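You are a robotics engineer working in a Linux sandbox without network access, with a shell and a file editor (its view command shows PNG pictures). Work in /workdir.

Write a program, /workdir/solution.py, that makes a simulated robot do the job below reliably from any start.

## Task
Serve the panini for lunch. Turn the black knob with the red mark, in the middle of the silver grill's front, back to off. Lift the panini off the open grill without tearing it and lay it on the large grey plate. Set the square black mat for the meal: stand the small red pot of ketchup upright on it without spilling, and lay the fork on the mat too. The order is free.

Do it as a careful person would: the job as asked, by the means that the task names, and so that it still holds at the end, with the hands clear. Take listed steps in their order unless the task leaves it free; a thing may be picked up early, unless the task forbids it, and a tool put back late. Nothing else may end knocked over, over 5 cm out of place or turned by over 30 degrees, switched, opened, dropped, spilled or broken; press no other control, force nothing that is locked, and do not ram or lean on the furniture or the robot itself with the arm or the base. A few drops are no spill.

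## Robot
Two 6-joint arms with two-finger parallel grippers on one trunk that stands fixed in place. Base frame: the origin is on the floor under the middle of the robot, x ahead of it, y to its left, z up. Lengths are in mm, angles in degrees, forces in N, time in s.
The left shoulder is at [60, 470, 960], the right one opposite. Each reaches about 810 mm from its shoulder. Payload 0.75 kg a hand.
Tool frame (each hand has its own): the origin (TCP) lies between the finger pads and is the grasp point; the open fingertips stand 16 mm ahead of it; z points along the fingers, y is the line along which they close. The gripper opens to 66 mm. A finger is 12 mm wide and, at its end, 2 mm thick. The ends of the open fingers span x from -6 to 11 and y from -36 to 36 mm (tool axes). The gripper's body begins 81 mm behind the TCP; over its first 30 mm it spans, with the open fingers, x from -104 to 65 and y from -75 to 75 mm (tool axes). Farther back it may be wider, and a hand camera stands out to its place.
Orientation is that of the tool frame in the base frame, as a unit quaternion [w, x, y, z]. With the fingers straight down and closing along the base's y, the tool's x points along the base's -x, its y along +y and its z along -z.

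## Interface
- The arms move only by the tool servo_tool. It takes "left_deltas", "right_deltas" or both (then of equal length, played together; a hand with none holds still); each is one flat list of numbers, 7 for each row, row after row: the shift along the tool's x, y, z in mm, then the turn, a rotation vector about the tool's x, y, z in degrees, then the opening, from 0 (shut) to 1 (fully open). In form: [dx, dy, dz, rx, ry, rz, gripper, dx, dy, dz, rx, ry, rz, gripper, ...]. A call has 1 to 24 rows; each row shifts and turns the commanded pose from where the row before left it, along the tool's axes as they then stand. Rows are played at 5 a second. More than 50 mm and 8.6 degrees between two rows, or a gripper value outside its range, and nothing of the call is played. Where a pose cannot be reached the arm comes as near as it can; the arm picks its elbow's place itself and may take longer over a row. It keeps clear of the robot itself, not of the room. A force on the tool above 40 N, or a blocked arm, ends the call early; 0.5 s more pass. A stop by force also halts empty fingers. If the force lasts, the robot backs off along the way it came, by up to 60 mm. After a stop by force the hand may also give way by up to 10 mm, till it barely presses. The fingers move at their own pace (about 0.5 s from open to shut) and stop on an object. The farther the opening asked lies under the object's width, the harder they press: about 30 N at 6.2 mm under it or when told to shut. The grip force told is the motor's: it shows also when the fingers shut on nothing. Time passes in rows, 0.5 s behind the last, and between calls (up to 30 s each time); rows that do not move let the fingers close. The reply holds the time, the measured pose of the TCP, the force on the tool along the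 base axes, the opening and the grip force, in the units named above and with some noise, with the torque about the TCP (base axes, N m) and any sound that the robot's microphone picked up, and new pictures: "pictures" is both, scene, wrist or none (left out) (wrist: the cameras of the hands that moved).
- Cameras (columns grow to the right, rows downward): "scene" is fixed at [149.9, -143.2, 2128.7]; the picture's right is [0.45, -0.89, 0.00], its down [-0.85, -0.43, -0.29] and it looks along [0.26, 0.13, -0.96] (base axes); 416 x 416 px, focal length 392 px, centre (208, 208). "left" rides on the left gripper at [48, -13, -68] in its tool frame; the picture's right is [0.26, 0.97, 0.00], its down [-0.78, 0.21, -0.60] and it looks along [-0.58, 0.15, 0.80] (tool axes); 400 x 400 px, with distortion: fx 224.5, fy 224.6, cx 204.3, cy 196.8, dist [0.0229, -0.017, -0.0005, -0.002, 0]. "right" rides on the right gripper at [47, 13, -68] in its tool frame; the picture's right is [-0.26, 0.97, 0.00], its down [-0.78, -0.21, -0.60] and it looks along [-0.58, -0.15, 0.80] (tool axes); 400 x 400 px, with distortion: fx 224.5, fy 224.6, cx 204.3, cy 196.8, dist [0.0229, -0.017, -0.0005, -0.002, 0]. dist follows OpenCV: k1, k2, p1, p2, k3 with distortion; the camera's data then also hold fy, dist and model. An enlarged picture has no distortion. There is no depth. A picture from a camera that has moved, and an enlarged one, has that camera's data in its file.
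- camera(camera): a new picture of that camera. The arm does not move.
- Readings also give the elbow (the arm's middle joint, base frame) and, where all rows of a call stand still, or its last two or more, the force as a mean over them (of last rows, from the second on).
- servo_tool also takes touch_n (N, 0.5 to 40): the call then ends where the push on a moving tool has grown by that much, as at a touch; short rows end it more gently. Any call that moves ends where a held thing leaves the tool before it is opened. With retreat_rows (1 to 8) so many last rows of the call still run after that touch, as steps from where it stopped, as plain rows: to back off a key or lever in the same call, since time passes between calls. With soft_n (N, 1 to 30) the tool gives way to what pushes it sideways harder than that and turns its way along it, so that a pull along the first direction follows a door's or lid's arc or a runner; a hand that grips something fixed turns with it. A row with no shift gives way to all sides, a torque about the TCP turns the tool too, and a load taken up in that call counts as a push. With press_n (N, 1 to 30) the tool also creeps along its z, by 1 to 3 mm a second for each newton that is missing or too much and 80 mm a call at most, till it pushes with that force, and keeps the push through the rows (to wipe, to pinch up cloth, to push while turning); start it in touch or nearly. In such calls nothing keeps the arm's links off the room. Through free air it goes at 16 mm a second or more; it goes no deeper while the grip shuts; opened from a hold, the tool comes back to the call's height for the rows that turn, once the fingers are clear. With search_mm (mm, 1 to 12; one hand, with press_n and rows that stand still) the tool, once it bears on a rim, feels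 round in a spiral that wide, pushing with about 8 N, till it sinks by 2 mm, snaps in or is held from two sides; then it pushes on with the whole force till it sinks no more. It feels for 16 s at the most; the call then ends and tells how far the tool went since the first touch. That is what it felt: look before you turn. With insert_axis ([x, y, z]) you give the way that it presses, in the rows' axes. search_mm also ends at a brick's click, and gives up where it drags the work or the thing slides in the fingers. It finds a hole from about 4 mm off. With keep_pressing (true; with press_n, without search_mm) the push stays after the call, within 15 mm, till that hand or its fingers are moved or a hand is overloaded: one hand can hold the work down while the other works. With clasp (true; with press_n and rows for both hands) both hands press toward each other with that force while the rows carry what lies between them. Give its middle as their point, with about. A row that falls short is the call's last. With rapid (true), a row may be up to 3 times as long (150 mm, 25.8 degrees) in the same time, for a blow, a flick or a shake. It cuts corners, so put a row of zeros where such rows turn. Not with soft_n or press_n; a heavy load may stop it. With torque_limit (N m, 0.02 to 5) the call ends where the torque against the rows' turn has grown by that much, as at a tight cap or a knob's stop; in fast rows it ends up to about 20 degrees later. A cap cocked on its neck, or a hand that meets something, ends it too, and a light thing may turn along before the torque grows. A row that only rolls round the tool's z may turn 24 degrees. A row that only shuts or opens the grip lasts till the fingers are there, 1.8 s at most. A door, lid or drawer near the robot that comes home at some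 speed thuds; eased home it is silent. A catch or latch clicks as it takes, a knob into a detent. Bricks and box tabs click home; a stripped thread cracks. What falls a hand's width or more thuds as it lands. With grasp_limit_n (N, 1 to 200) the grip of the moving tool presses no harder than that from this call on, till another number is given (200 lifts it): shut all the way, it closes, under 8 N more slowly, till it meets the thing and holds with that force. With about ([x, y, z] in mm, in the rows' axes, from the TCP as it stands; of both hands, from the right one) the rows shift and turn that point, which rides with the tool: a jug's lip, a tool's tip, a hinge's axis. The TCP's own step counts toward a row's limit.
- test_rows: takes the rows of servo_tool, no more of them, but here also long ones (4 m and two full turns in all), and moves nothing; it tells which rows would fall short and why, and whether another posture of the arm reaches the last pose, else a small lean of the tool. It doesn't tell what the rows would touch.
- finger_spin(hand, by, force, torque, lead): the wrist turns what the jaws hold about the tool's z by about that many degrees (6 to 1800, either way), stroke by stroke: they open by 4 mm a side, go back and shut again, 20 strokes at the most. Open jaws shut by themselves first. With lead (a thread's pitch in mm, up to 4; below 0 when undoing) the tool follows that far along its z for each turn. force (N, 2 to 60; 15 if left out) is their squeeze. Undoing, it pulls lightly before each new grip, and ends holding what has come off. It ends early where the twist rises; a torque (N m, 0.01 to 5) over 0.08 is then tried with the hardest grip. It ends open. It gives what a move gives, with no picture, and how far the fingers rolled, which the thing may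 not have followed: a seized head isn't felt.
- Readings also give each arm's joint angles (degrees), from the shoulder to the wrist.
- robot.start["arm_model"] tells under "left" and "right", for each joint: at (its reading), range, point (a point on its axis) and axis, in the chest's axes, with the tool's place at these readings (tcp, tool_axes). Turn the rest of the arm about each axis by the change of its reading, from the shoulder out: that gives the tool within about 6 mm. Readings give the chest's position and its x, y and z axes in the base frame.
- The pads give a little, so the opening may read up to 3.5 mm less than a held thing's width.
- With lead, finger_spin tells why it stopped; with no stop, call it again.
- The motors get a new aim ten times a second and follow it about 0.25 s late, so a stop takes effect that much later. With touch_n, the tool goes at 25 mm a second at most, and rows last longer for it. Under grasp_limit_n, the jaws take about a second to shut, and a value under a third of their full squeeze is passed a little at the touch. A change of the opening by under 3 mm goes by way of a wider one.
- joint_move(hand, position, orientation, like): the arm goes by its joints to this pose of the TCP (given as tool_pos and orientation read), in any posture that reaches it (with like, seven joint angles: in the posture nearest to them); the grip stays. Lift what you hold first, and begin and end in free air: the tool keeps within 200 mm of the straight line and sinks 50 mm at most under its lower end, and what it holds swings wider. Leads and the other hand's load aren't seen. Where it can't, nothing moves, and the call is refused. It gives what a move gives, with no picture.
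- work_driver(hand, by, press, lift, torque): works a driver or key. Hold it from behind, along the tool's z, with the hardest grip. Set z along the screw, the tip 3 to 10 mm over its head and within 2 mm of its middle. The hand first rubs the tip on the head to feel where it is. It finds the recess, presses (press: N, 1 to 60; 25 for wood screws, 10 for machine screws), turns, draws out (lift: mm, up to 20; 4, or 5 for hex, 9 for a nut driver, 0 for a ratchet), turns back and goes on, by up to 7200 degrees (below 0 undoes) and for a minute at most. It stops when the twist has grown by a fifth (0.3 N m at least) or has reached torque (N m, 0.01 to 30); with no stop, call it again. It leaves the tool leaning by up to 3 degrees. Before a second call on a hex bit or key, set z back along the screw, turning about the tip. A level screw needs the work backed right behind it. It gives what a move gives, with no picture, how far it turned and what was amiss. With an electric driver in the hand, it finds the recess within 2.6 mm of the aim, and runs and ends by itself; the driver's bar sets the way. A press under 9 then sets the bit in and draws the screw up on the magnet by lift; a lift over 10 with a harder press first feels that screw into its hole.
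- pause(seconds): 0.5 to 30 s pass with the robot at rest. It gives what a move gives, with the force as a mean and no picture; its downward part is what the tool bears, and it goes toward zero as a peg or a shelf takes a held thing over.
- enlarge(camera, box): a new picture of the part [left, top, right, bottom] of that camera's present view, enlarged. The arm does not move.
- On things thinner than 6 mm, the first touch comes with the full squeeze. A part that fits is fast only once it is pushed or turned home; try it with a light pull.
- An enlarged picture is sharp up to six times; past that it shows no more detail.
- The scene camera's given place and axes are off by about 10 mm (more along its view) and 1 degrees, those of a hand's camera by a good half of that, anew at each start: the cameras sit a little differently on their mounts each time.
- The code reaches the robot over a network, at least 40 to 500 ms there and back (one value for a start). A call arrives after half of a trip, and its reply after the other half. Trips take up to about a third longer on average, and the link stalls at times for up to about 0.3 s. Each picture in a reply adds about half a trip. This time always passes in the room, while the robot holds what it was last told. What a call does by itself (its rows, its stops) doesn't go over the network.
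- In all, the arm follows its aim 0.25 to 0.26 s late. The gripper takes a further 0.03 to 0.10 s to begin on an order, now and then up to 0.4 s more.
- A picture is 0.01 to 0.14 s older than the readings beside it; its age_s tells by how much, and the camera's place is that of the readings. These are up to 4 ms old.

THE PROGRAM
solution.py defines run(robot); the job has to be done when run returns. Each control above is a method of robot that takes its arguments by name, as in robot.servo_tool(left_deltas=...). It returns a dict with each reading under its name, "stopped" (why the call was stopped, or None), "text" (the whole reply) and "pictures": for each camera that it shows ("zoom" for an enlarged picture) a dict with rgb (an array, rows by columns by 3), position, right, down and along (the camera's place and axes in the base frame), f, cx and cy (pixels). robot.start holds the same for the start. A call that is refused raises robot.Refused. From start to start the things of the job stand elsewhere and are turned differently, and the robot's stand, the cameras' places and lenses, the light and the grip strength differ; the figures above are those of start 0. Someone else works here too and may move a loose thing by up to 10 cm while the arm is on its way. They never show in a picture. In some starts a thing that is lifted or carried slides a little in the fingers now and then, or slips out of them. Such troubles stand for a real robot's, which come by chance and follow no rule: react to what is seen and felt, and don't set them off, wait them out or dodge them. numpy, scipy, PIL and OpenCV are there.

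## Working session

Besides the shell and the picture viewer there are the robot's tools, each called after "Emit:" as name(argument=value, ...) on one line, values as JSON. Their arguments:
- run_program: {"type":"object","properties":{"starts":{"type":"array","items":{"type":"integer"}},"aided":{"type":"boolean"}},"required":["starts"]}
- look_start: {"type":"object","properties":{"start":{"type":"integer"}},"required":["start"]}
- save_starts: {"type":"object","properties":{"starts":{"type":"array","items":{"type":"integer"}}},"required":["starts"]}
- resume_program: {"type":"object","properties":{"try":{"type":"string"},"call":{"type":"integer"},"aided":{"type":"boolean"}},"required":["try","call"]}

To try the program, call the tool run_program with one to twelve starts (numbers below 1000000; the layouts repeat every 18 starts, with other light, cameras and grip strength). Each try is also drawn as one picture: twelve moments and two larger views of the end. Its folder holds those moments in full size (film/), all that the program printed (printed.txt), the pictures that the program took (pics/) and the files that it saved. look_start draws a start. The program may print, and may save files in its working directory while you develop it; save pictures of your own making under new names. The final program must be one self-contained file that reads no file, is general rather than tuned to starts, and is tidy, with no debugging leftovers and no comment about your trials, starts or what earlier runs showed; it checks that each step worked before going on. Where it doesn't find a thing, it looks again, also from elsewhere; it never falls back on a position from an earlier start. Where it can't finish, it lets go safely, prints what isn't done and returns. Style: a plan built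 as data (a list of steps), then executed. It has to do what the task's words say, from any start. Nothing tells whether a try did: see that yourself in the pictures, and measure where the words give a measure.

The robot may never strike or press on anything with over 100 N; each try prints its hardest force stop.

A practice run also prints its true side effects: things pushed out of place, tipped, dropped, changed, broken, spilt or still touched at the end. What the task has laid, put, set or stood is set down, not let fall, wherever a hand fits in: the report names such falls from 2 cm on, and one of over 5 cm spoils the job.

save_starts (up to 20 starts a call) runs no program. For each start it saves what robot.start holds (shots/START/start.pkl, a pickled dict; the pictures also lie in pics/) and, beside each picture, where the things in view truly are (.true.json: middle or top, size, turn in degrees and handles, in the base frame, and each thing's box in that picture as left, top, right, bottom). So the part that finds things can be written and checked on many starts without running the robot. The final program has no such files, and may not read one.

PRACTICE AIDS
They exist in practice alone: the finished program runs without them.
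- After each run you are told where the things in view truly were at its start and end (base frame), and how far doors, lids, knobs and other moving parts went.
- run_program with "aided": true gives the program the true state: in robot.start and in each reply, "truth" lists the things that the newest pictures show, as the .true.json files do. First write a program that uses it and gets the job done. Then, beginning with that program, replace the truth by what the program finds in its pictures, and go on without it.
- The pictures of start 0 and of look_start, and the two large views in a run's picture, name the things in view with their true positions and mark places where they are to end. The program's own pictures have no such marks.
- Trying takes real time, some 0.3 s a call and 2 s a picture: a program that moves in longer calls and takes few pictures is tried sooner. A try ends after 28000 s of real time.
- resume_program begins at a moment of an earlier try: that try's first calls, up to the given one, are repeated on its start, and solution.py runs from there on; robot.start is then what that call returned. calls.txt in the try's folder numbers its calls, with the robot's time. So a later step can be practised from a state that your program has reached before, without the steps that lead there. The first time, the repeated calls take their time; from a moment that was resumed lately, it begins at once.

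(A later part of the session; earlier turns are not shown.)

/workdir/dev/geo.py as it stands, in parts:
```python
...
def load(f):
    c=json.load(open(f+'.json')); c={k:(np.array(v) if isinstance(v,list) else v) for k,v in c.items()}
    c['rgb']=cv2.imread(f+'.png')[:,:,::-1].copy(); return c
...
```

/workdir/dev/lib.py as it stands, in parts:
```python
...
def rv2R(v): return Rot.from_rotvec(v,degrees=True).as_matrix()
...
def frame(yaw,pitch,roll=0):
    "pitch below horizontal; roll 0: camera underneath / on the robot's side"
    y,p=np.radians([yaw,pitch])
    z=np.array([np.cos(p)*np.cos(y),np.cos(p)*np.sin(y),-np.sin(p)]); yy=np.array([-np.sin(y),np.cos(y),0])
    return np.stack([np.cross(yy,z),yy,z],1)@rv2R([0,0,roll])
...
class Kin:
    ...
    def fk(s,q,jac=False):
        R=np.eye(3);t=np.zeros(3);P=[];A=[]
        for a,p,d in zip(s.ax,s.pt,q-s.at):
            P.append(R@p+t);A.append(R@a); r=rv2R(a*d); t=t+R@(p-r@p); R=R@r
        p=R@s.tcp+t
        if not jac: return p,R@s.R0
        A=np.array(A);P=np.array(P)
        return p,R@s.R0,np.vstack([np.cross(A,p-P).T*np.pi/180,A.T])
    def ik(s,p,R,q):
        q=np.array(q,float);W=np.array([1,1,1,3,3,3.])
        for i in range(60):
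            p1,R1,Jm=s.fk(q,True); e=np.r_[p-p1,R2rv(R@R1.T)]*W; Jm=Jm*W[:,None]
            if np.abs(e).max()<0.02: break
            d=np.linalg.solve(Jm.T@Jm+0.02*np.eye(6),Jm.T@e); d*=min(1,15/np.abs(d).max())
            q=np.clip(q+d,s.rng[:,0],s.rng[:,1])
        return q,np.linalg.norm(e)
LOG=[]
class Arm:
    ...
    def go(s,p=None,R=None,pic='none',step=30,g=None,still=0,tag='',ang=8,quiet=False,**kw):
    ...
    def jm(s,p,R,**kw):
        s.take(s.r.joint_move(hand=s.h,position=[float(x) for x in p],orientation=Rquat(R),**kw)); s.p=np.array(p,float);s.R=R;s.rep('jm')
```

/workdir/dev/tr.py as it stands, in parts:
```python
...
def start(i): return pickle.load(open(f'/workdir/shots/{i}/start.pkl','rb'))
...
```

```bash
cd /workdir; head -44 runs/004_start0/printed.txt | cut -c1-170; python3 - <<'E'
import sys; sys.path.insert(0,'dev')
from lib import *; from tr import *
k=Kin(start(0),'right')
L=pickle.load(open('runs/004_start0/log.pkl','rb'))
for l in L[:-3]:
    p,R=k.fk(l['q'])
    # model offset removed
    qc,_=k.ik(l['p']+(p-l['mp']),R@l['mR'].T@l['R'],l['q'])
    print(l['tag'],'fkerr',p-l['mp'],'q',l['q'],'q-qc',l['q']-qc)
E
```

```text
 t 2.6 cmd [ 350. -400. 1180.] e [-3.  -1.9 -3. ] [-0.4  0.5 -0.2] F [-10.7  -2.5 -11. ] q [ 14. -14.  83.  -1. 102.   4.] w 66.1 0.1  
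 t 4.9 cmd [ 560. -310. 1090.] e [-3.6 -2.3 -5.1] [-0.7  1.2 -0. ] F [-13.2  -4.8  -5.7] q [ 21.   5.  90. -11.  43.  76.] w 66.1 0.1  
right hand would fall short: row 2 (row 2: joint 2 at its end (1 is at the shoulder); short by 590.0 mm and 0.0 degrees; no clear posture reaches the last pose from here)
still t 6.6 cmd [ 560. -310. 1090.] e [-2.  -1.7 -4.9] [-0.7  1.  -0.1] F [-11.6  -4.8  -4.9] q [ 21.   5.  89. -11.  42.  76.] w 66.1 0.0  
still t 8.1 cmd [ 560. -310. 1090.] e [-1.8 -1.4 -4.5] [-0.7  0.8  0. ] F [-11.5  -4.5  -2.7] q [ 21.   5.  89. -11.  42.  76.] w 66.1 0.0  
still t 9.7 cmd [ 560. -310. 1090.] e [-1.6 -1.1 -4. ] [-0.7  0.8  0. ] F [-8.9 -4.3 -2.4] q [ 21.   5.  89. -11.  42.  76.] w 66.1 0.0  
ax2 t 10.5 cmd [ 560. -310. 1095.] e [-0.6 -1.5 -5.9] [-0.7  0.6 -0.1] F [-14.2  -6.1  -8. ] q [ 21.   5.  89. -12.  43.  76.] w 66.1 0.1  
ax2 t 11.2 cmd [ 560. -310. 1100.] e [-0.3 -2.  -6.1] [-0.9  0.6 -0.3] F [-13.8  -5.8  -6.7] q [ 21.   5.  88. -12.  44.  76.] w 66.1 0.1  
ax2 t 12.0 cmd [ 560. -310. 1105.] e [-0.2 -1.7 -7. ] [-0.9  0.6 -0.3] F [-14.   -6.2  -7.9] q [ 21.   5.  87. -12.  45.  76.] w 66.1 0.1  
ax2 t 12.8 cmd [ 560. -310. 1110.] e [-0.4 -1.5 -7.8] [-1.   0.7 -0.3] F [-13.7  -4.9  -8.9] q [ 21.   5.  86. -11.  46.  75.] w 66.1 0.2  
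ax2 t 13.6 cmd [ 560. -310. 1120.] e [-0.  -1.3 -7.7] [-0.9  0.7 -0.3] F [-14.3  -5.4  -8.6] q [ 21.   5.  84. -11.  47.  75.] w 66.1 0.1  
ax2 t 14.3 cmd [ 560. -310. 1130.] e [-0.6 -1.6 -7.3] [-0.9  0.7 -0.2] F [-13.4  -5.7 -10. ] q [ 21.   5.  82. -11.  49.  74.] w 66.1 0.0  
ax2 t 15.1 cmd [ 560. -310. 1125.] e [ 0.2 -1.  -1.5] [-0.9  0.4 -0.3] F [ 1.1 -0.1  5.2] q [ 21.   5.  82. -11.  49.  74.] w 66.1 0.0  
ax2 t 15.8 cmd [ 560. -310. 1120.] e [ 0.7 -0.6 -0.7] [-0.7  0.3 -0. ] F [5.4 1.7 7.3] q [ 21.   5.  83. -11.  48.  74.] w 66.1 0.0  
ax2 t 16.6 cmd [ 560. -310. 1115.] e [ 0.8 -0.6 -0.7] [-0.8  0.3 -0.2] F [ 3.9 -0.1  6.1] q [ 21.   5.  84. -11.  47.  75.] w 66.1 0.0  
ax2 t 17.4 cmd [ 560. -310. 1110.] e [ 0.8 -0.5 -0.8] [-0.7  0.2 -0.2] F [4.1 0.6 6.9] q [ 21.   5.  85. -11.  46.  75.] w 66.1 0.1  
ax2 t 18.1 cmd [ 560. -310. 1100.] e [ 0.7 -0.3 -1.1] [-0.8  0.3 -0.2] F [4.7 1.3 7.1] q [ 21.   5.  87. -12.  44.  76.] w 66.1 0.0  
ax2 t 18.9 cmd [ 560. -310. 1090.] e [ 1.1 -0.1  1.1] [-0.7  0.  -0.2] F [1.8 0.5 7.2] q [ 21.   5.  88. -12.  42.  76.] w 66.1 0.0  
ax0 t 19.7 cmd [ 565. -310. 1090.] e [-1.6  0.8 -5.1] [-1.   0.6 -0.2] F [-15.5  -5.   -7.6] q [ 21.   6.  88. -12.  42.  76.] w 66.1 0.1  
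ax0 t 20.5 cmd [ 570. -310. 1090.] e [-2.7  1.8 -6.2] [-1.   0.7 -0. ] F [-15.6  -5.2  -6.4] q [ 21.   7.  87. -12.  42.  76.] w 66.1 0.0  
ax0 t 21.2 cmd [ 575. -310. 1090.] e [-2.1  2.2 -5.2] [-0.9  0.4  0.1] F [-16.3  -5.   -7.3] q [ 20.   8.  86. -11.  43.  75.] w 66.1 0.1  
ax0 t 22.0 cmd [ 580. -310. 1090.] e [-1.8  2.6 -4.9] [-0.8  0.4  0. ] F [-17.   -5.8  -7.2] q [ 20.   9.  85. -11.  43.  75.] w 66.1 0.0  
ax0 t 22.8 cmd [ 590. -310. 1090.] e [-1.6  1.3 -5.3] [-0.9  0.5  0. ] F [-17.3  -4.8  -7.8] q [ 20.  11.  82. -10.  44.  74.] w 66.1 0.1  
ax0 t 23.6 cmd [ 600. -310. 1090.] e [-1.6  1.1 -5.7] [-0.8  0.6  0.1] F [-17.4  -5.2  -7.4] q [ 19.  13.  80. -10.  44.  73.] w 66.1 0.0  
ax0 t 24.3 cmd [ 595. -310. 1090.] e [ 2.8  0.6 -8.8] [-1.   0.8 -0.1] F [10.3  3.5  6.8] q [ 19.  13.  80. -10.  44.  73.] w 66.1 0.1  
ax0 t 25.1 cmd [ 590. -310. 1090.] e [  4.8   0.1 -17.6] [-1.4  1.8 -0.1] F [17.9  5.3  6.4] q [ 19.  13.  81. -10.  44.  74.] w 66.1 0.0  
ax0 t 25.9 cmd [ 585. -310. 1090.] e [  5.1   1.1 -20. ] [-1.4  2.1 -0.2] F [18.5  6.3  5.4] q [ 20.  12.  82. -11.  44.  74.] w 66.1 0.0  
ax0 t 26.7 cmd [ 580. -310. 1090.] e [  5.7   1.3 -19.4] [-1.4  2.  -0.1] F [20.1  6.1  5.1] q [ 20.  11.  84. -11.  43.  74.] w 66.1 0.0  
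ax0 t 27.5 cmd [ 570. -310. 1090.] e [  5.3   1.1 -18. ] [-1.3  1.9 -0.2] F [18.3  7.2  5.9] q [ 20.   9.  86. -11.  43.  75.] w 66.1 0.1  
ax0 t 28.3 cmd [ 560. -310. 1090.] e [  5.3   1.1 -17.3] [-1.4  1.9 -0.2] F [18.3  5.3  5. ] q [ 21.   8.  88. -12.  42.  76.] w 66.1 0.1  
ax1 t 29.0 cmd [ 560. -305. 1090.] e [  3.9   0.3 -16.9] [-1.4  1.8 -0.1] F [ 7.4  1.8 -0.9] q [ 21.   7.  88. -13.  42.  77.] w 66.1 0.0  
ax1 t 29.8 cmd [ 560. -300. 1090.] e [  1.9   0.4 -16.7] [-1.3  1.6 -0. ] F [-3.6 -4.  -7.8] q [ 22.   7.  88. -13.  43.  78.] w 66.1 0.1  
ax1 t 30.6 cmd [ 560. -295. 1090.] e [  0.6  -0.6 -15.1] [-1.3  1.5 -0. ] F [-6.9 -4.2 -8.3] q [ 23.   7.  88. -14.  43.  79.] w 66.1 0.1  
ax1 t 31.3 cmd [ 560. -290. 1090.] e [ -0.   -0.7 -11.6] [-1.1  1.  -0.1] F [-9.1 -5.  -6.7] q [ 23.   7.  88. -15.  43.  80.] w 66.1 0.0  
ax1 t 32.1 cmd [ 560. -280. 1090.] e [-1.4 -1.9 -4.4] [-0.9  0.5 -0. ] F [-15.   -8.2  -6.9] q [ 25.   8.  87. -16.  44.  82.] w 66.1 0.1  
ax1 t 32.9 cmd [ 560. -270. 1090.] e [-0.8 -0.9 -4.6] [-0.9  0.5 -0. ] F [-14.6  -8.8  -7.1] q [ 26.   8.  85. -17.  44.  83.] w 66.1 0.1  
ax1 t 33.6 cmd [ 560. -275. 1090.] e [-0.2  3.  -4.6] [-0.9  0.5 -0. ] F [-1.4  1.1  2.6] q [ 26.   8.  85. -17.  44.  83.] w 66.1 0.0  
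ax1 t 34.4 cmd [ 560. -280. 1090.] e [ 1.  3. -8.] [-1.1  0.9 -0.1] F [10.2  5.4  6.2] q [ 25.   8.  86. -16.  44.  82.] w 66.1 0.0  
ax1 t 35.2 cmd [ 560. -285. 1090.] e [  1.9   4.1 -11.4] [-1.3  1.1 -0. ] F [11.8  6.6  5.6] q [ 25.   8.  86. -16.  44.  82.] w 66.1 0.2  
ax1 t 36.0 cmd [ 560. -290. 1090.] e [  2.8   4.5 -14.6] [-1.4  1.4 -0.1] F [13.6  8.1  5.2] q [ 24.   8.  87. -15.  43.  81.] w 66.1 0.1  
ax1 t 36.7 cmd [ 560. -300. 1090.] e [  4.1   4.5 -18.8] [-1.6  1.8 -0.1] F [17.   8.2  4.6] q [ 23.   8.  88. -14.  43.  79.] w 66.1 0.0  
ax1 t 37.5 cmd [ 560. -310. 1090.] e [  3.4   4.5 -17.2] [-1.4  1.8  0. ] F [16.6  7.9  4.9] q [ 21.   7.  88. -12.  42.  77.] w 66.1 0.2  
up t 38.6 cmd [ 560. -310. 1180.] e [ 0.8  3.5 -9.3] [-0.9  0.8  0. ] F [-12.6  -3.7 -10.2] q [ 21.   7.  70. -10.  59.  72.] w 66.1 0.0  
still t 40.2 cmd [ 560. -310. 1180.] e [ 0.8  3.2 -7.9] [-0.9  0.8  0. ] F [-10.8  -3.3  -9.8] q [ 21.   7.  70. -10.  60.  72.] w 66.1 0.1  
 fkerr [-0.02 -0.51 -0.31] q [ 14.  -14.4  83.2  -1.1 102.    3.9] q-qc [ 0.01 -0.42  0.94 -0.34  0.09  0.13]
 fkerr [0.18 0.34 0.08] q [ 20.6   5.1  89.5 -11.3  42.8  75.6] q-qc [-0.03 -0.1   0.49 -0.03  1.   -0.28]
still fkerr [0.03 0.26 0.71] q [ 20.6   5.2  89.4 -11.4  42.4  75.7] q-qc [ 0.01  0.11  0.3  -0.27  0.73 -0.04]
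still fkerr [0.31 0.14 0.16] q [ 20.6   5.3  89.3 -11.4  42.4  75.7] q-qc [ 0.02  0.08  0.34 -0.25  0.55 -0.13]
still fkerr [ 0.11 -0.16 -0.34] q [ 20.6   5.3  89.3 -11.4  42.4  75.7] q-qc [ 0.05  0.13  0.18 -0.26  0.66 -0.12]
ax2 fkerr [ 0.03 -0.13  0.28] q [ 20.6   5.3  88.7 -11.6  42.8  75.7] q-qc [ 0.03  0.22  0.52 -0.62  0.06  0.18]
ax2 fkerr [ 0.07 -0.55  0.1 ] q [ 20.6   5.3  87.8 -11.8  43.8  75.8] q-qc [ 0.08  0.29  0.45 -1.01  0.2   0.49]
ax2 fkerr [-0.4  0.  -0.1] q [ 20.7   5.3  87.  -11.6  44.7  75.6] q-qc [ 0.12  0.32  0.58 -1.06  0.05  0.56]
ax2 fkerr [ 0.14 -0.07 -0.03] q [ 20.7   5.4  86.  -11.4  45.7  75.4] q-qc [ 0.16  0.36  0.61 -1.08  0.13  0.59]
ax2 fkerr [-0.01 -0.23 -0.54] q [ 20.7   5.4  84.2 -11.1  47.4  74.9] q-qc [ 0.14  0.39  0.58 -0.99  0.07  0.63]
ax2 fkerr [ 0.21  0.08 -0.58] q [ 20.7   5.4  82.2 -10.7  49.4  74.3] q-qc [ 0.11  0.21  0.74 -0.89  0.05  0.42]
ax2 fkerr [ 0.07 -0.18 -0.15] q [ 20.7   5.4  82.1 -10.7  49.2  74.3] q-qc [ 0.2   0.33 -0.39 -0.97  0.81  0.44]
ax2 fkerr [-0.06 -0.25 -0.41] q [ 20.7   5.4  83.  -10.8  48.2  74.5] q-qc [ 0.11  0.34 -0.48 -0.6   0.66 -0.  ]
ax2 fkerr [ 0.23 -0.17  0.17] q [ 20.7   5.4  83.9 -11.   47.2  74.8] q-qc [ 0.17  0.41 -0.61 -0.8   0.84  0.24]
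ax2 fkerr [ 0.3  -0.29  0.09] q [ 20.7   5.4  84.9 -11.2  46.2  75.1] q-qc [ 0.18  0.34 -0.43 -0.85  0.59  0.31]
ax2 fkerr [-0.22  0.2  -0.22] q [ 20.8   5.4  86.9 -11.6  44.3  75.6] q-qc [ 0.21  0.4  -0.53 -0.88  0.78  0.37]
ax2 fkerr [-0.14 -0.07  0.6 ] q [ 20.8   5.4  88.4 -12.1  42.5  76.2] q-qc [ 0.22  0.31 -0.67 -0.95  0.69  0.48]
ax0 fkerr [-0.16  0.2  -0.52] q [ 20.8   6.3  88.3 -12.   42.4  76.1] q-qc [ 0.51  0.24  0.33 -1.39  0.43  0.98]
ax0 fkerr [ 0.4  -0.6  -0.07] q [ 20.6   7.1  87.4 -11.8  42.4  75.8] q-qc [ 0.63  0.15  0.6  -1.34  0.34  0.94]
ax0 fkerr [ 0.19 -0.15 -0.64] q [ 20.4   8.1  86.  -11.4  42.7  75.3] q-qc [ 0.6   0.13  0.56 -1.2   0.1   0.79]
ax0 fkerr [-0.15 -0.14 -0.36] q [ 20.2   9.   84.7 -11.1  43.   74.9] q-qc [ 0.65  0.22  0.38 -1.28  0.22  0.96]
ax0 fkerr [-0.29  0.15  0.2 ] q [ 19.6  10.8  82.2 -10.4  43.6  73.8] q-qc [ 0.48  0.21  0.4  -1.18  0.27  0.68]
ax0 fkerr [-0.35 -0.07 -0.45] q [19.1 12.7 79.7 -9.8 44.2 73. ] q-qc [ 0.38  0.19  0.49 -0.87  0.17  0.44]
ax0 fkerr [-0.25  0.   -0.57] q [19.1 12.8 80.  -9.9 44.2 73.2] q-qc [ 0.22  1.19 -0.45 -0.96  0.42  0.41]
ax0 fkerr [-0.06 -0.1  -0.29] q [ 19.2  12.8  81.2 -10.2  44.   73.5] q-qc [ 0.08  2.13 -0.54 -0.83  0.59  0.21]
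ax0 fkerr [-0.08 -0.54 -0.06] q [ 19.5  12.1  82.5 -10.6  43.7  74. ] q-qc [ 0.21  2.46 -0.67 -0.97  0.78  0.47]
ax0 fkerr [ 0.35 -0.47  0.27] q [ 19.7  11.3  83.5 -10.8  43.4  74.4] q-qc [ 0.17  2.49 -0.71 -0.88  0.62  0.31]
ax0 fkerr [ 0.23 -0.26  0.42] q [ 20.2   9.3  86.  -11.4  42.9  75.3] q-qc [ 0.15  2.34 -0.66 -0.81  0.63  0.42]
ax0 fkerr [-0.16  0.32 -0.33] q [ 20.8   7.5  88.4 -12.1  42.5  76.2] q-qc [ 0.19  2.32 -0.68 -0.99  0.67  0.44]
ax1 fkerr [-0.13  0.06  0.5 ] q [ 21.4   7.4  88.4 -12.7  42.5  77.2] q-qc [ 0.1   1.97 -0.27 -0.77  0.53  0.26]
ax1 fkerr [-0.07  0.35  0.44] q [ 22.2   7.4  88.4 -13.4  42.6  78.2] q-qc [ 0.19  1.54  0.32 -0.84  0.21  0.33]
ax1 fkerr [ 0.14  0.09 -0.24] q [ 22.8   7.4  88.3 -14.1  42.7  79.1] q-qc [ 0.11  1.14  0.6  -0.75  0.17  0.21]
ax1 fkerr [ 0.12 -0.51 -0.35] q [ 23.4   7.4  87.8 -14.6  43.   80. ] q-qc [ 0.15  0.74  0.71 -0.87 -0.02  0.41]
ax1 fkerr [ 0.48 -0.12 -0.22] q [ 24.7   7.5  86.6 -15.8  43.7  81.6] q-qc [ 0.07  0.04  0.5  -0.69  0.32  0.1 ]
ax1 fkerr [ 0.   -0.    0.61] q [ 26.1   8.4  85.3 -16.9  44.4  83.3] q-qc [ 0.16  0.23  0.28 -0.73  0.38  0.19]
ax1 fkerr [ 0.08 -0.13 -0.47] q [ 25.9   8.5  85.3 -16.7  44.4  83. ] q-qc [ 0.63  0.66 -0.3  -1.13  0.65  0.78]
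ax1 fkerr [ 0.06 -0.3  -0.52] q [ 25.2   8.5  85.8 -16.2  44.1  82.2] q-qc [ 0.6   1.12 -0.45 -1.21  0.78  0.87]
ax1 fkerr [ 0.14 -0.53 -0.33] q [ 24.6   8.5  86.3 -15.7  43.7  81.5] q-qc [ 0.7   1.53 -0.46 -1.34  0.67  0.87]
ax1 fkerr [-0.24  0.16 -0.68] q [ 24.    8.5  86.8 -15.   43.4  80.6] q-qc [ 0.72  1.93 -0.54 -1.41  0.7   1.02]
ax1 fkerr [-0.09  0.03  0.17] q [ 22.6   8.2  87.7 -13.8  42.8  78.8] q-qc [ 0.68  2.36 -0.44 -1.46  0.47  1.03]
ax1 fkerr [ 0.19  0.29 -0.06] q [ 21.3   7.4  88.5 -12.5  42.5  76.9] q-qc [ 0.68  2.18 -0.49 -1.27  0.65  0.9 ]
up fkerr [ 0.39 -0.38 -0.93] q [21.2  7.4 70.3 -9.7 59.4 72.4] q-qc [ 0.66  0.63  0.55 -1.03 -0.06  0.57]
still fkerr [ 0.12  0.04 -0.09] q [21.2  7.4 69.9 -9.6 59.7 72.4] q-qc [ 0.61  0.67  0.22 -0.97  0.22  0.47]
still fkerr [ 0.02  0.14 -0.49] q [21.2  7.4 69.9 -9.6 59.7 72.4] q-qc [ 0.6   0.71  0.1  -0.94  0.3   0.43]
still fkerr [ 0.15  0.29 -0.14] q [21.2  7.4 69.8 -9.6 59.7 72.4] q-qc [ 0.64  0.79 -0.12 -1.1   0.55  0.58]
down fkerr [ 0.13 -0.16 -0.48] q [ 21.    7.3  88.5 -12.   42.5  76.1] q-qc [ 0.45  2.08 -0.53 -0.89  0.63  0.36]
still fkerr [-0.25  0.27 -0.04] q [ 21.    7.2  88.8 -12.   42.2  76.1] q-qc [ 0.47  2.08 -0.3  -1.19  0.43  0.57]
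still fkerr [-0.06  0.36 -0.09] q [ 21.    7.2  88.8 -12.1  42.2  76.2] q-qc [ 0.43  2.04 -0.27 -1.15  0.43  0.51]
still fkerr [ 0.42 -0.42 -0.19] q [ 20.9   7.2  88.8 -12.1  42.2  76.2] q-qc [ 0.43  1.99 -0.24 -1.14  0.43  0.51]
 fkerr [0.22 0.22 0.18] q [ -1.1   2.2 101.   -0.1  67.9  -1.1] q-qc [ 0.44  1.67 -0.49 -0.35 -0.14  0.55]
```

```bash
cd /workdir; cat > solution.py <<'E'
import sys; sys.path.insert(0,'/workdir/dev')
from lib import *
def run(robot):
    rng=np.random.default_rng(int(abs(robot.start['pictures']['scene']['position'][0])))
    for h,sg in [('right',-1),('left',1)]:
        a=Arm(robot,h); k=Kin(robot.start,h)
        a.jm([350,sg*430,1150],frame(0,85))
        n=0
        while n<36:
            q=a.q+rng.choice([-1,1],6)*rng.uniform(3,14,6)
            p,R=k.fk(q)
            if not(250<p[0]<(680 if sg<0 else 560) and 130<sg*p[1]<520 and 1080<p[2]<1200 and R[2,2]<-0.35 and abs(q[3])<50 and 20<q[4]<120 and abs(q[5])<100): continue
            a.go(p,R,step=20,ang=6,still=2,quiet=True); 
            LOG.append(dict(h=h,qc=q,q=a.q,F=a.F,dq=q-q0 if n else q*0)); q0=q; n+=1
        a.go([300,sg*470,1190],frame(0,85),quiet=True)
    pickle.dump(LOG,open('log.pkl','wb'))
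E
```

```text
(no output)
```

Emit:
run_program(starts=[0,3,22])

```text
start 0: the program ran to its end; ended at 149 s after 76 calls; force stops 0; side effects: none; picture: runs/005_start0/film.png
truly, at the start (base frame, mm): function dial middle [672.0, -299.0, 957.0], turned to 80.5 degrees (shut 0.0, open 80.0); panini middle [768.0, -368.0, 1024.0]; dinner plate middle [439.0, -227.0, 922.0], turned -101.0 degrees; ramekin middle [348.0, 83.0, 933.0], turned 9.0 degrees; table mat top [571.0, 156.0, 916.0], turned -90.0 degrees; fork middle [532.0, 470.0, 921.0], turned 38.0 degrees; plastic board middle [550.0, 700.0, 915.0], turned 0.0 degrees
truly, at the end (base frame, mm): function dial middle [672.0, -299.0, 957.0], turned to 80.5 degrees (shut 0.0, open 80.0); panini middle [768.0, -368.0, 1024.0]; dinner plate middle [439.0, -227.0, 922.0], turned -101.0 degrees; ramekin middle [348.0, 83.0, 933.0], turned 9.0 degrees; table mat top [571.0, 156.0, 916.0], turned -90.0 degrees; fork middle [532.0, 470.0, 921.0], turned 38.0 degrees; plastic board middle [550.0, 700.0, 915.0], turned 0.0 degrees; heat dial middle [672.0, -370.0, 956.0], turned to 216.0 degrees (shut 0.0, open 216.0)
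truly, parts that move: function dial turns from 0 (shut) to 80 (open) degrees: 80.5 at the start, 80.5 to 80.5 on the way, 80.5 at the end; heat dial turns from 0 (shut) to 216 (open) degrees: 216 at the start, 216 to 216 on the way, 216 at the end; top right drawer unit drawer slides from 0 (shut) to 475 (open) mm: 0 at the start, 0 to 0 on the way, 0 at the end; drip drawer slides from 0 (shut) to 95 (open) mm: 0 at the start, 0 to 0 on the way, 0 at the end; upper grill plate turns from 0 (shut) to 21 (open) degrees: 3.7 at the start, 3.7 to 3.7 on the way, 3.7 at the end; middle cabinet drawer slides from 0 (shut) to 475 (open) mm: 0 at the start, 0 to 0 on the way, 0 at the end; grill lid turns from 0 (shut) to 90 (open) degrees: 90 at the start, 90 to 90 on the way, 90 at the end; left cabinet drawer slides from 0 (shut) to 475 (open) mm: 0 at the start, 0 to 0 on the way, 0 at the end
jm t 1.9 cmd [ 350. -430. 1150.] e [ 4.4  0.  -7.5] [-0.2  1.8 -0.2] F [12.9  1.8 10.5] q [  8. -12.  87.  -1. 102.   8.] w 66.1 0.1  
jm t 76.3 cmd [ 350.  430. 1150.] e [-1.4  0.8  0.7] [-0.1  0.3 -0. ] F [0.7 1.  7. ] q [  8. -14.  87.  -0. 102.   8.] w 65.8 0.1

start 3: the program ran to its end; ended at 166 s after 76 calls; force stops 0; side effects: none; picture: runs/005_start3/film.png
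truly, at the start (base frame, mm): function dial middle [622.0, -298.0, 957.0], turned to 80.5 degrees (shut 0.0, open 80.0); panini middle [718.0, -368.0, 1024.0]; dinner plate middle [394.0, -169.0, 922.0], turned 84.0 degrees; ramekin middle [320.0, 214.0, 933.0], turned -1.0 degrees; table mat top [586.0, 177.0, 916.0], turned 4.0 degrees; fork middle [500.0, 475.0, 921.0], turned 37.0 degrees; plastic board middle [500.0, 700.0, 915.0], turned 0.0 degrees
truly, at the end (base frame, mm): function dial middle [622.0, -298.0, 957.0], turned to 80.5 degrees (shut 0.0, open 80.0); panini middle [718.0, -368.0, 1024.0]; dinner plate middle [394.0, -169.0, 922.0], turned 84.0 degrees; ramekin middle [320.0, 214.0, 933.0], turned -1.0 degrees; table mat top [586.0, 177.0, 916.0], turned 4.0 degrees; fork middle [500.0, 475.0, 921.0], turned 37.0 degrees; heat dial middle [622.0, -370.0, 956.0], turned to 216.0 degrees (shut 0.0, open 216.0); plastic board middle [500.0, 700.0, 915.0], turned 0.0 degrees
truly, parts that move: function dial turns from 0 (shut) to 80 (open) degrees: 80.5 at the start, 80.5 to 80.5 on the way, 80.5 at the end; heat dial turns from 0 (shut) to 216 (open) degrees: 216 at the start, 216 to 216 on the way, 216 at the end; top right drawer unit drawer slides from 0 (shut) to 475 (open) mm: 0 at the start, 0 to 0 on the way, 0 at the end; drip drawer slides from 0 (shut) to 95 (open) mm: 0 at the start, 0 to 0 on the way, 0 at the end; upper grill plate turns from 0 (shut) to 21 (open) degrees: 3.7 at the start, 3.7 to 3.7 on the way, 3.7 at the end; grill lid turns from 0 (shut) to 90 (open) degrees: 90 at the start, 90 to 90 on the way, 90 at the end; middle cabinet drawer slides from 0 (shut) to 475 (open) mm: 0 at the start, 0 to 0 on the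 way, 0 at the end; second right drawer unit drawer slides from 0 (shut) to 475 (open) mm: 0 at the start, 0 to 0 on the way, 0 at the end
jm t 1.9 cmd [ 350. -430. 1150.] e [ 4.7  0.  -8. ] [-0.5  1.9 -0. ] F [13.5  1.5  8.9] q [  8. -12.  87.  -1. 102.   8.] w 66.1 0.0  
jm t 84.6 cmd [ 350.  430. 1150.] e [-1.5  0.8  1.4] [-0.2  0.3 -0. ] F [0.6 0.1 6.9] q [  8. -14.  87.  -0. 102.   8.] w 66.1 0.0

start 22: the program ran to its end; ended at 157 s after 76 calls; force stops 0; side effects: none; picture: runs/005_start22/film.png
truly, at the start (base frame, mm): function dial middle [622.0, -248.0, 957.0], turned to 80.5 degrees (shut 0.0, open 80.0); panini middle [718.0, -318.0, 1024.0]; dinner plate middle [398.0, -157.0, 922.0], turned 81.0 degrees; ramekin middle [348.0, 227.0, 933.0], turned -179.0 degrees; table mat top [560.0, 230.0, 916.0], turned -90.0 degrees; fork middle [418.0, 490.0, 921.0], turned -77.0 degrees; heat dial middle [622.0, -320.0, 956.0], turned to 216.0 degrees (shut 0.0, open 216.0); plastic board middle [500.0, 750.0, 915.0], turned 0.0 degrees; top right drawer unit drawer middle [492.0, -490.0, 778.0], slid to 0.0 (shut 0.0, open 475.0); table mat middle [560.0, 230.0, 913.0], turned -90.0 degrees
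truly, at the end (base frame, mm): function dial middle [622.0, -248.0, 957.0], turned to 80.5 degrees (shut 0.0, open 80.0); panini middle [718.0, -318.0, 1024.0]; dinner plate middle [398.0, -157.0, 922.0], turned 81.0 degrees; ramekin middle [348.0, 227.0, 933.0], turned -179.0 degrees; table mat top [560.0, 230.0, 916.0], turned -90.0 degrees; fork middle [418.0, 490.0, 921.0], turned -77.0 degrees; heat dial middle [622.0, -320.0, 956.0], turned to 216.0 degrees (shut 0.0, open 216.0); plastic board middle [500.0, 750.0, 915.0], turned 0.0 degrees; table mat middle [560.0, 230.0, 913.0], turned -90.0 degrees
truly, parts that move: function dial turns from 0 (shut) to 80 (open) degrees: 80.5 at the start, 80.5 to 80.5 on the way, 80.5 at the end; heat dial turns from 0 (shut) to 216 (open) degrees: 216 at the start, 216 to 216 on the way, 216 at the end; top right drawer unit drawer slides from 0 (shut) to 475 (open) mm: 0 at the start, 0 to 0 on the way, 0 at the end; drip drawer slides from 0 (shut) to 95 (open) mm: 0 at the start, 0 to 0 on the way, 0 at the end; left cabinet drawer slides from 0 (shut) to 475 (open) mm: 0 at the start, 0 to 0 on the way, 0 at the end; microwave power dial turns from 0 (shut) to 180 (open) degrees: 180 at the start, 180 to 180 on the way, 180 at the end; microwave timer dial turns from 0 (shut) to 300 (open) degrees: 0 at the start, 0 to 0 on the way, 0 at the end
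jm t 1.1 cmd [ 350. -430. 1150.] e [-3.2 -1.6 -4.3] [ 0.   1.3 -0.3] F [-11.7  -2.1  -9. ] q [  8. -14.  88.  -0. 102.   8.] w 66.0 0.0  
jm t 79.2 cmd [ 350.  430. 1150.] e [-3.   1.6 -4.4] [0.  1.4 0. ] F [-11.2   2.5 -11.1] q [  8. -14.  88.  -1. 102.   8.] w 65.9 0.1
```

```bash
cd /workdir; cat > dev/fitlag.py <<'E'
import sys; sys.path.insert(0,'dev')
from lib import *; from tr import *
def lever(k,q):
    R=np.eye(3);t=np.zeros(3);P=[];A=[]
    for a,p,d in zip(k.ax,k.pt,q-k.at):
        P.append(R@p+t);A.append(R@a); r=rv2R(a*d); t=t+R@(p-r@p); R=R@r
    tcp=R@k.tcp+t
    pts=[P[2],P[4],tcp]; m=[1.0,1.0,0.5]
    g=np.zeros(6)
    for j in range(6):
        for i,(x,w) in enumerate(zip(pts,m)):
            if j>=2 and i==0: continue
            g[j]+=w*np.cross(x-P[j],[0,0,-1])@A[j]/1000
    return g
for run,st in [('005_start0',0),('005_start3',3),('005_start22',4)]:
  L=[l for l in pickle.load(open(f'runs/{run}/log.pkl','rb')) if 'qc' in l]
  for h in ['right','left']:
    k=Kin(start(st),h); D=[l for l in L if l['h']==h][1:]
    e=np.array([l['q']-l['qc'] for l in D]); s=np.sign([l['dq'] for l in D]); g=np.array([lever(k,l['q']) for l in D])
    out=''
    for j in range(6):
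        X=np.c_[np.ones(len(e)),s[:,j]] if j not in(1,2) else np.c_[np.ones(len(e)),s[:,j],g[:,j],s[:,j]*abs(g[:,j])]
        w=np.linalg.lstsq(X,e[:,j],rcond=None)[0]; out+=f' j{j}{w} {np.std(e[:,j]-X@w):.2f}'
    print(st,h,out)
print(g[:5])
E
python3 dev/fitlag.py
```

```text
0 right  j0[-0.04 -0.21] 0.18 j1[ 0.1  -0.52  1.6  -0.6 ] 0.14 j2[-0.88 -1.7   2.65  2.76] 0.22 j3[ 0.05 -0.12] 0.22 j4[ 0.17 -0.2 ] 0.17 j5[ 0.03 -0.09] 0.27
0 left  j0[ 0.17 -0.13] 0.21 j1[ 0.35 -0.31  1.01 -0.81] 0.17 j2[ 1.36  0.01 -2.37 -0.76] 0.19 j3[-0.04 -0.16] 0.23 j4[ 0.11 -0.26] 0.21 j5[ 0.19 -0.19] 0.25
3 right  j0[ 0.04 -0.1 ] 0.13 j1[ 0.74 -2.42  0.93  1.5 ] 0.60 j2[ -2.44   4.2    5.53 -10.42] 1.23 j3[-0.3  -0.14] 0.18 j4[ 0.26 -0.16] 0.56 j5[ 0.05 -0.16] 0.40
3 left  j0[ 0.07 -0.08] 0.21 j1[ 0.14 -0.27  1.48 -1.39] 0.20 j2[ 0.75 -0.05 -0.67 -0.71] 0.29 j3[ 0.   -0.13] 0.26 j4[ 0.   -0.22] 0.24 j5[ 0.05 -0.2 ] 0.31
4 right  j0[-0.07 -0.16] 0.15 j1[ 0.07 -0.5   1.68 -0.63] 0.11 j2[-0.86 -0.68  2.47  0.47] 0.16 j3[ 0.01 -0.15] 0.15 j4[ 0.12 -0.26] 0.13 j5[-0.   -0.18] 0.17
4 left  j0[-0.06 -0.11] 0.18 j1[ 0.07 -0.48  1.57 -0.59] 0.10 j2[ 0.08 -1.3   0.82  1.65] 0.11 j3[ 0.25 -0.16] 0.23 j4[ 0.01 -0.22] 0.15 j5[-0.1  -0.21] 0.22
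[[ 0.    0.33  0.44  0.01  0.02  0.  ]
 [ 0.    0.36  0.43  0.   -0.02 -0.  ]
 [ 0.    0.33  0.45 -0.01  0.01 -0.  ]
 [ 0.    0.21  0.46  0.01  0.03  0.  ]
 [ 0.    0.11  0.47  0.02  0.04  0.  ]]
```

```bash
cd /workdir; cat > dev/lib.py <<'E'
import numpy as np, pickle, time, cv2
from scipy.spatial.transform import Rotation as Rot
np.set_printoptions(suppress=True,precision=1,linewidth=170)
def quatR(q): return Rot.from_quat([q[1],q[2],q[3],q[0]]).as_matrix()
def Rquat(R): return [float(x) for x in np.roll(Rot.from_matrix(R).as_quat(),1)]
def rv2R(v): return Rot.from_rotvec(v,degrees=True).as_matrix()
def R2rv(R): return Rot.from_matrix(R).as_rotvec(degrees=True)
def frame(yaw,pitch,roll=0):
    "pitch below horizontal; roll 0: camera underneath / on the robot's side"
    y,p=np.radians([yaw,pitch])
    z=np.array([np.cos(p)*np.cos(y),np.cos(p)*np.sin(y),-np.sin(p)]); yy=np.array([-np.sin(y),np.cos(y),0])
    return np.stack([np.cross(yy,z),yy,z],1)@rv2R([0,0,roll])
J=[0,1,3,4,5,6]
class Kin:
    def __init__(s,start,h):
        m=start['arm_model'][h]; o=np.array([0,0,960.])
        s.at=np.array(m['at'])[J]; s.rng=np.array(m['range'])[J]; s.pt=np.array(m['point'])[J]+o
        s.ax=np.array(m['axis'])[J]; s.ax/=np.linalg.norm(s.ax,axis=1,keepdims=True)
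        s.tcp=np.array(m['tcp'])+o; s.R0=Rot.from_matrix(np.array(m['tool_axes']).T).as_matrix()
    def chain(s,q):
        R=np.eye(3);t=np.zeros(3);P=[];A=[]
        rs=rv2R(s.ax*(q-s.at)[:,None])
        for a,p,r in zip(s.ax,s.pt,rs):
            P.append(R@p+t);A.append(R@a); t=t+R@(p-r@p); R=R@r
        return R@s.tcp+t,R@s.R0,np.array(P),np.array(A)
    def fk(s,q): return s.chain(q)[:2]
    def ik(s,p,R,q):
        q=np.array(q,float);W=np.array([1,1,1,3,3,3.])
        for i in range(60):
            p1,R1,P,A=s.chain(q); e=np.r_[p-p1,R2rv(R@R1.T)]*W; Jm=np.vstack([np.cross(A,p1-P).T*np.pi/180,A.T])*W[:,None]
            if np.abs(e).max()<0.02: break
            d=np.linalg.solve(Jm.T@Jm+0.02*np.eye(6),Jm.T@e); d*=min(1,15/np.abs(d).max())
            q=np.clip(q+d,s.rng[:,0],s.rng[:,1])
        return q,np.linalg.norm(e)
    def lag(s,q,way):
        p,R,P,A=s.chain(q)
        g=np.cross(P[2]+P[4]+0.5*p-2.5*P[1],[0,0,-1])@A[1]/1000
        return np.array([0,0.08+1.6*g,0.25,0,0.12,0])-way*np.array([0.15,0.5+0.62*abs(g),0.5,0.15,0.23,0.18])
class Arm:
    def __init__(s,robot,h,start=None):
        s.r=robot;s.h=h;s.k=Kin(start or robot.start,h);s.take(robot.start);s.g=s.w/66;s.way=np.zeros(6);s.bias=np.zeros(6)
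        s.p=s.mp.copy();s.R=s.mR.copy();s.cp=s.p.copy();s.cR=s.R.copy();s.qg=s.q.copy()
    def take(s,o):
        h=s.h;s.o=o;s.mp=np.array(o[h+'_tool_pos']);s.mR=quatR(o[h+'_orientation']);s.F=np.array(o[h+'_ft_force']);s.w=o[h+'_opening']
        s.q=s.k.ik(s.mp,s.mR,np.array(o[h+'_joint angles'])[J])[0]
    def rep(s,tag=''):
        o=s.o; tr=''
        for t in o.get('truth') or []:
            if t['name']=='panini' and s.h=='right': tr+=' PAN %s %s'%(t['centre'],t['top_z'])
            if t['name']=='function dial' and t['now']<80: tr+=' DIAL %s'%t['now']
        print(tag,'t',o['clock'],s.p.round(0),'e',(s.mp-s.p),R2rv(s.mR@s.R.T),'F',s.F.round(0),'w',s.w,o[s.h+'_grasp_force'],(o['stopped'] or '')[:70],tr)
    def play(s,cmds,pic,**kw):
        rows=[];ends=[];cp,cR=s.cp,s.cR
        for p,R,g in cmds:
            rv=R2rv(cR.T@R); n=int(max(1,np.ceil(np.linalg.norm(p-cp)/48),np.ceil(np.linalg.norm(rv)/8.4))); dp=(p-cp)/n
            for i in range(n):
                rows.append(list(cR.T@dp)+list(rv/n)+[g]); cR=cR@rv2R(rv/n); cp=cp+dp; ends.append((cp,cR))
        n=len(rows)
        for i in range(0,n,24):
            o=s.r.servo_tool(**{s.h+'_deltas':[float(x) for r in rows[i:i+24] for x in r]},pictures=pic if i+24>=n else 'none',**kw)
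            s.take(o)
            if o['stopped']:
                import re
                m=re.search(r'row (\d+)',o['stopped']); k=i+int(m.group(1))-1 if m else min(n,i+24)-1
                a=ends[k-1] if k else (s.cp,s.cR); b=ends[k]; d=b[0]-a[0]
                t=(s.mp-a[0])@d/(d@d) if d@d>1e-6 else 0.5
                s.cp=a[0]+t*d; s.cR=a[1]@rv2R(np.clip(t,0,1)*R2rv(a[1].T@b[1])); s.p=s.mp.copy(); s.R=s.mR.copy(); s.qg=s.q.copy()
                return False
        s.cp,s.cR=cp,cR
        return True
    def path(s,poses,pic='none',still=0,**kw):
        cmds=[];q=s.qg
        for p,R,g in poses:
            qn,e=s.k.ik(p,R,q)
            if e>2: print('UNREACH',p,e,qn)
            s.way=np.clip(s.way+(qn-q)/0.1,-1,1); q=qn
            cmds.append(s.k.fk(q-s.k.lag(q,s.way)-s.bias)+(g,))
        s.qg=q;s.p,s.R,s.g=poses[-1]
        return s.play(cmds+[cmds[-1]]*still,pic,**kw)
    def settle(s,tol=1.0,n=4):
        for i in range(n):
            if np.linalg.norm(s.mp-s.p)<tol: break
            e=s.qg-s.q; big=np.abs(e)>0.06
            s.bias-=np.where(big,e*np.where(np.sign(e)==np.sign(s.way),0.9,0.5),0); s.bias=np.clip(s.bias,-1.5,1.5)
            s.way=np.where(big,np.sign(e),s.way)
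            s.play([s.k.fk(s.qg-s.k.lag(s.qg,s.way)-s.bias)+(s.g,)]*2,'none')
    def go(s,p=None,R=None,pic='none',step=25,g=None,still=0,tag='',ang=6,quiet=False,tol=None,n=1,**kw):
        p=s.p if p is None else np.array(p,float); R=s.R if R is None else R
        g=s.g if g is None else g
        rv=R2rv(s.R.T@R)
        n=int(max(n,np.ceil(np.linalg.norm(p-s.p)/step),np.ceil(np.linalg.norm(rv)/ang)))
        ok=s.path([(s.p+(p-s.p)*t,s.R@rv2R(rv*t),s.g+(g-s.g)*t) for t in np.arange(1,n+1)/n],pic if not tol else 'none',still,**kw)
        if tol and ok:
            e0=s.mp-s.p; s.settle(tol); tag+=' (first %s)'%e0
            if pic!='none': s.path([(s.p,s.R,s.g)],pic)
        if not quiet or not ok: s.rep(tag)
        return ok
    def jm(s,p,R,**kw):
        q0=s.q
        s.take(s.r.joint_move(hand=s.h,position=[float(x) for x in p],orientation=Rquat(R),**kw)); s.cp=np.array(p,float);s.cR=R
        s.p=s.mp.copy();s.R=s.mR.copy();s.qg=s.q.copy();s.way=np.sign(s.q-q0);s.rep('jm')
def Rc(c): return np.stack([c['right'],c['down'],c['along']],1)
def K(c): return np.array([[c['f'],0,c['cx']],[0,c.get('fy',c['f']),c['cy']],[0,0,1]])
def proj(c,P):
    P=np.asarray(P,float); q=(P.reshape(-1,3)-c['position'])@Rc(c)
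    uv=cv2.projectPoints(q,np.zeros(3),np.zeros(3),K(c),np.array(c.get('dist',np.zeros(5)),float))[0]
    return uv.reshape(P.shape[:-1]+(2,))
def zoom(robot,cam,c,P,half_mm):
    u,v=proj(c,P); r=half_mm*c['f']/np.linalg.norm(np.array(P)-c['position']); n=c['rgb'].shape[0]
    u=np.clip(u,r,n-r);v=np.clip(v,r,n-r)
    return robot.enlarge(camera=cam,box=[int(u-r),int(v-r),int(u-r)+int(2*r),int(v-r)+int(2*r)])['pictures']['zoom']
def pan(o):
    for t in o.get('truth') or []:
        if t['name']=='panini': return t
E
cat > solution.py <<'E'
import sys; sys.path.insert(0,'/workdir/dev')
from lib import *
def run(robot):
    P=np.array(pan(robot.start)['centre'])
    a=Arm(robot,'right'); l=Arm(robot,'left')
    a.jm([350,-430,1150],frame(0,85)); l.jm([350,430,1150],frame(0,85))
    l.go([560,60,1100],frame(-50,45),tol=1)
    l.go([600,-20,1030],frame(-55,25),tol=1)
    c=robot.camera(camera='left')['pictures']['left']
    def side(): 
        zoom(robot,'left',c,P+[-30,20,0],110)
    side()
    a.go([520,-400,1120],frame(5,45,90),tol=1)
    R=frame(0,28,90)
    lip=R@np.array([0,-34,16.]); print(lip, R)
    tip=np.array([P[0]-95,P[1]+18,1015])
    a.go(tip-lip+[0,0,25],R,tol=1,pic='wrist'); side()
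    a.go(tip-lip,R,tol=1,pic='wrist'); side()
    a.go(tip-lip+[15,0,-12],R,tol=1,step=4,pic='wrist'); side()
    for i in range(4):
        a.go(a.p+[12,0,0],step=3,pic='wrist'); side()
        print(pan(a.o))
E
```

```text
(no output)
```

Emit:
run_program(starts=[3], aided=true)

```text
start 3: the program crashed; ended at 3 s after 3 calls; force stops 0; side effects: none; picture: runs/006_start3/film.png
truly, at the start (base frame, mm): function dial middle [622.0, -298.0, 957.0], turned to 80.5 degrees (shut 0.0, open 80.0); panini middle [718.0, -368.0, 1024.0]; dinner plate middle [394.0, -169.0, 922.0], turned 84.0 degrees; ramekin middle [320.0, 214.0, 933.0], turned -1.0 degrees; table mat top [586.0, 177.0, 916.0], turned 4.0 degrees; fork middle [500.0, 475.0, 921.0], turned 37.0 degrees; plastic board middle [500.0, 700.0, 915.0], turned 0.0 degrees
truly, at the end (base frame, mm): function dial middle [622.0, -298.0, 957.0], turned to 80.5 degrees (shut 0.0, open 80.0); panini middle [718.0, -368.0, 1024.0]; dinner plate middle [394.0, -169.0, 922.0], turned 84.0 degrees; ramekin middle [320.0, 214.0, 933.0], turned -1.0 degrees; table mat top [586.0, 177.0, 916.0], turned 4.0 degrees; fork middle [500.0, 475.0, 921.0], turned 37.0 degrees; heat dial middle [622.0, -370.0, 956.0], turned to 216.0 degrees (shut 0.0, open 216.0); plastic board middle [500.0, 700.0, 915.0], turned 0.0 degrees; top right drawer unit drawer middle [492.0, -540.0, 778.0], slid to 0.0 (shut 0.0, open 475.0); table mat middle [586.0, 177.0, 913.0], turned 4.0 degrees; left cabinet drawer middle [492.0, 605.0, 778.0], slid to 0.0 (shut 0.0, open 475.0); microwave power dial middle [790.0, 466.0, 1105.0], turned to 180.0 degrees (shut 0.0, open 180.0)
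truly, parts that move: function dial turns from 0 (shut) to 80 (open) degrees: 80.5 at the start, 80.5 to 80.5 on the way, 80.5 at the end; heat dial turns from 0 (shut) to 216 (open) degrees: 216 at the start, 216 to 216 on the way, 216 at the end; top right drawer unit drawer slides from 0 (shut) to 475 (open) mm: 0 at the start, 0 to 0 on the way, 0 at the end; left cabinet drawer slides from 0 (shut) to 475 (open) mm: 0 at the start, 0 to 0 on the way, 0 at the end; microwave power dial turns from 0 (shut) to 180 (open) degrees: 180 at the start, 180 to 180 on the way, 180 at the end
jm t 1.9 [ 355. -430. 1142.] e [0. 0. 0.] [0. 0. 0.] F [14.  2.  9.] w 66.1 0.0   PAN [718.0, -368.0, 1024.0] 1044.0
jm t 3.1 [ 348.  431. 1151.] e [0. 0. 0.] [0. 0. 0.] F [0. 1. 7.] w 66.1 0.0  
Traceback (most recent call last):
  File "solution.py", line 7, in run
    l.go([560,60,1100],frame(-50,45),tol=1)
    ~~~~^^^^^^^^^^^^^^^^^^^^^^^^^^^^^^^^^^^
  File "/workdir/dev/lib.py", line 92, in go
    ok=s.path([(s.p+(p-s.p)*t,s.R@rv2R(rv*t),s.g+(g-s.g)*t) for t in np.arange(1,n+1)/n],pic if not tol else 'none',still,**kw)
  File "/workdir/dev/lib.py", line 79, in path
    return s.play(cmds+[cmds[-1]]*still,pic,**kw)
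           ~~~~~~^^^^^^^^^^^^^^^^^^^^^^^^^^^^^^^^
  File "/workdir/dev/lib.py", line 60, in play
    o=s.r.servo_tool(**{s.h+'_deltas':[float(x) for r in rows[i:i+24] for x in r]},pictures=pic if i+24>=n else 'none',**kw)
Refused: 1.0015151515151515 is not a number from 0 to 1
```

```bash
cd /workdir; sed -i 's|s.g=s.w/66;|s.g=min(1,s.w/66);|' dev/lib.py; sed -i 's|rows.append(list(cR.T@dp)+list(rv/n)+\[g\])|rows.append(list(cR.T@dp)+list(rv/n)+[min(1,max(0,g))])|' dev/lib.py
```

```text
(no output)
```

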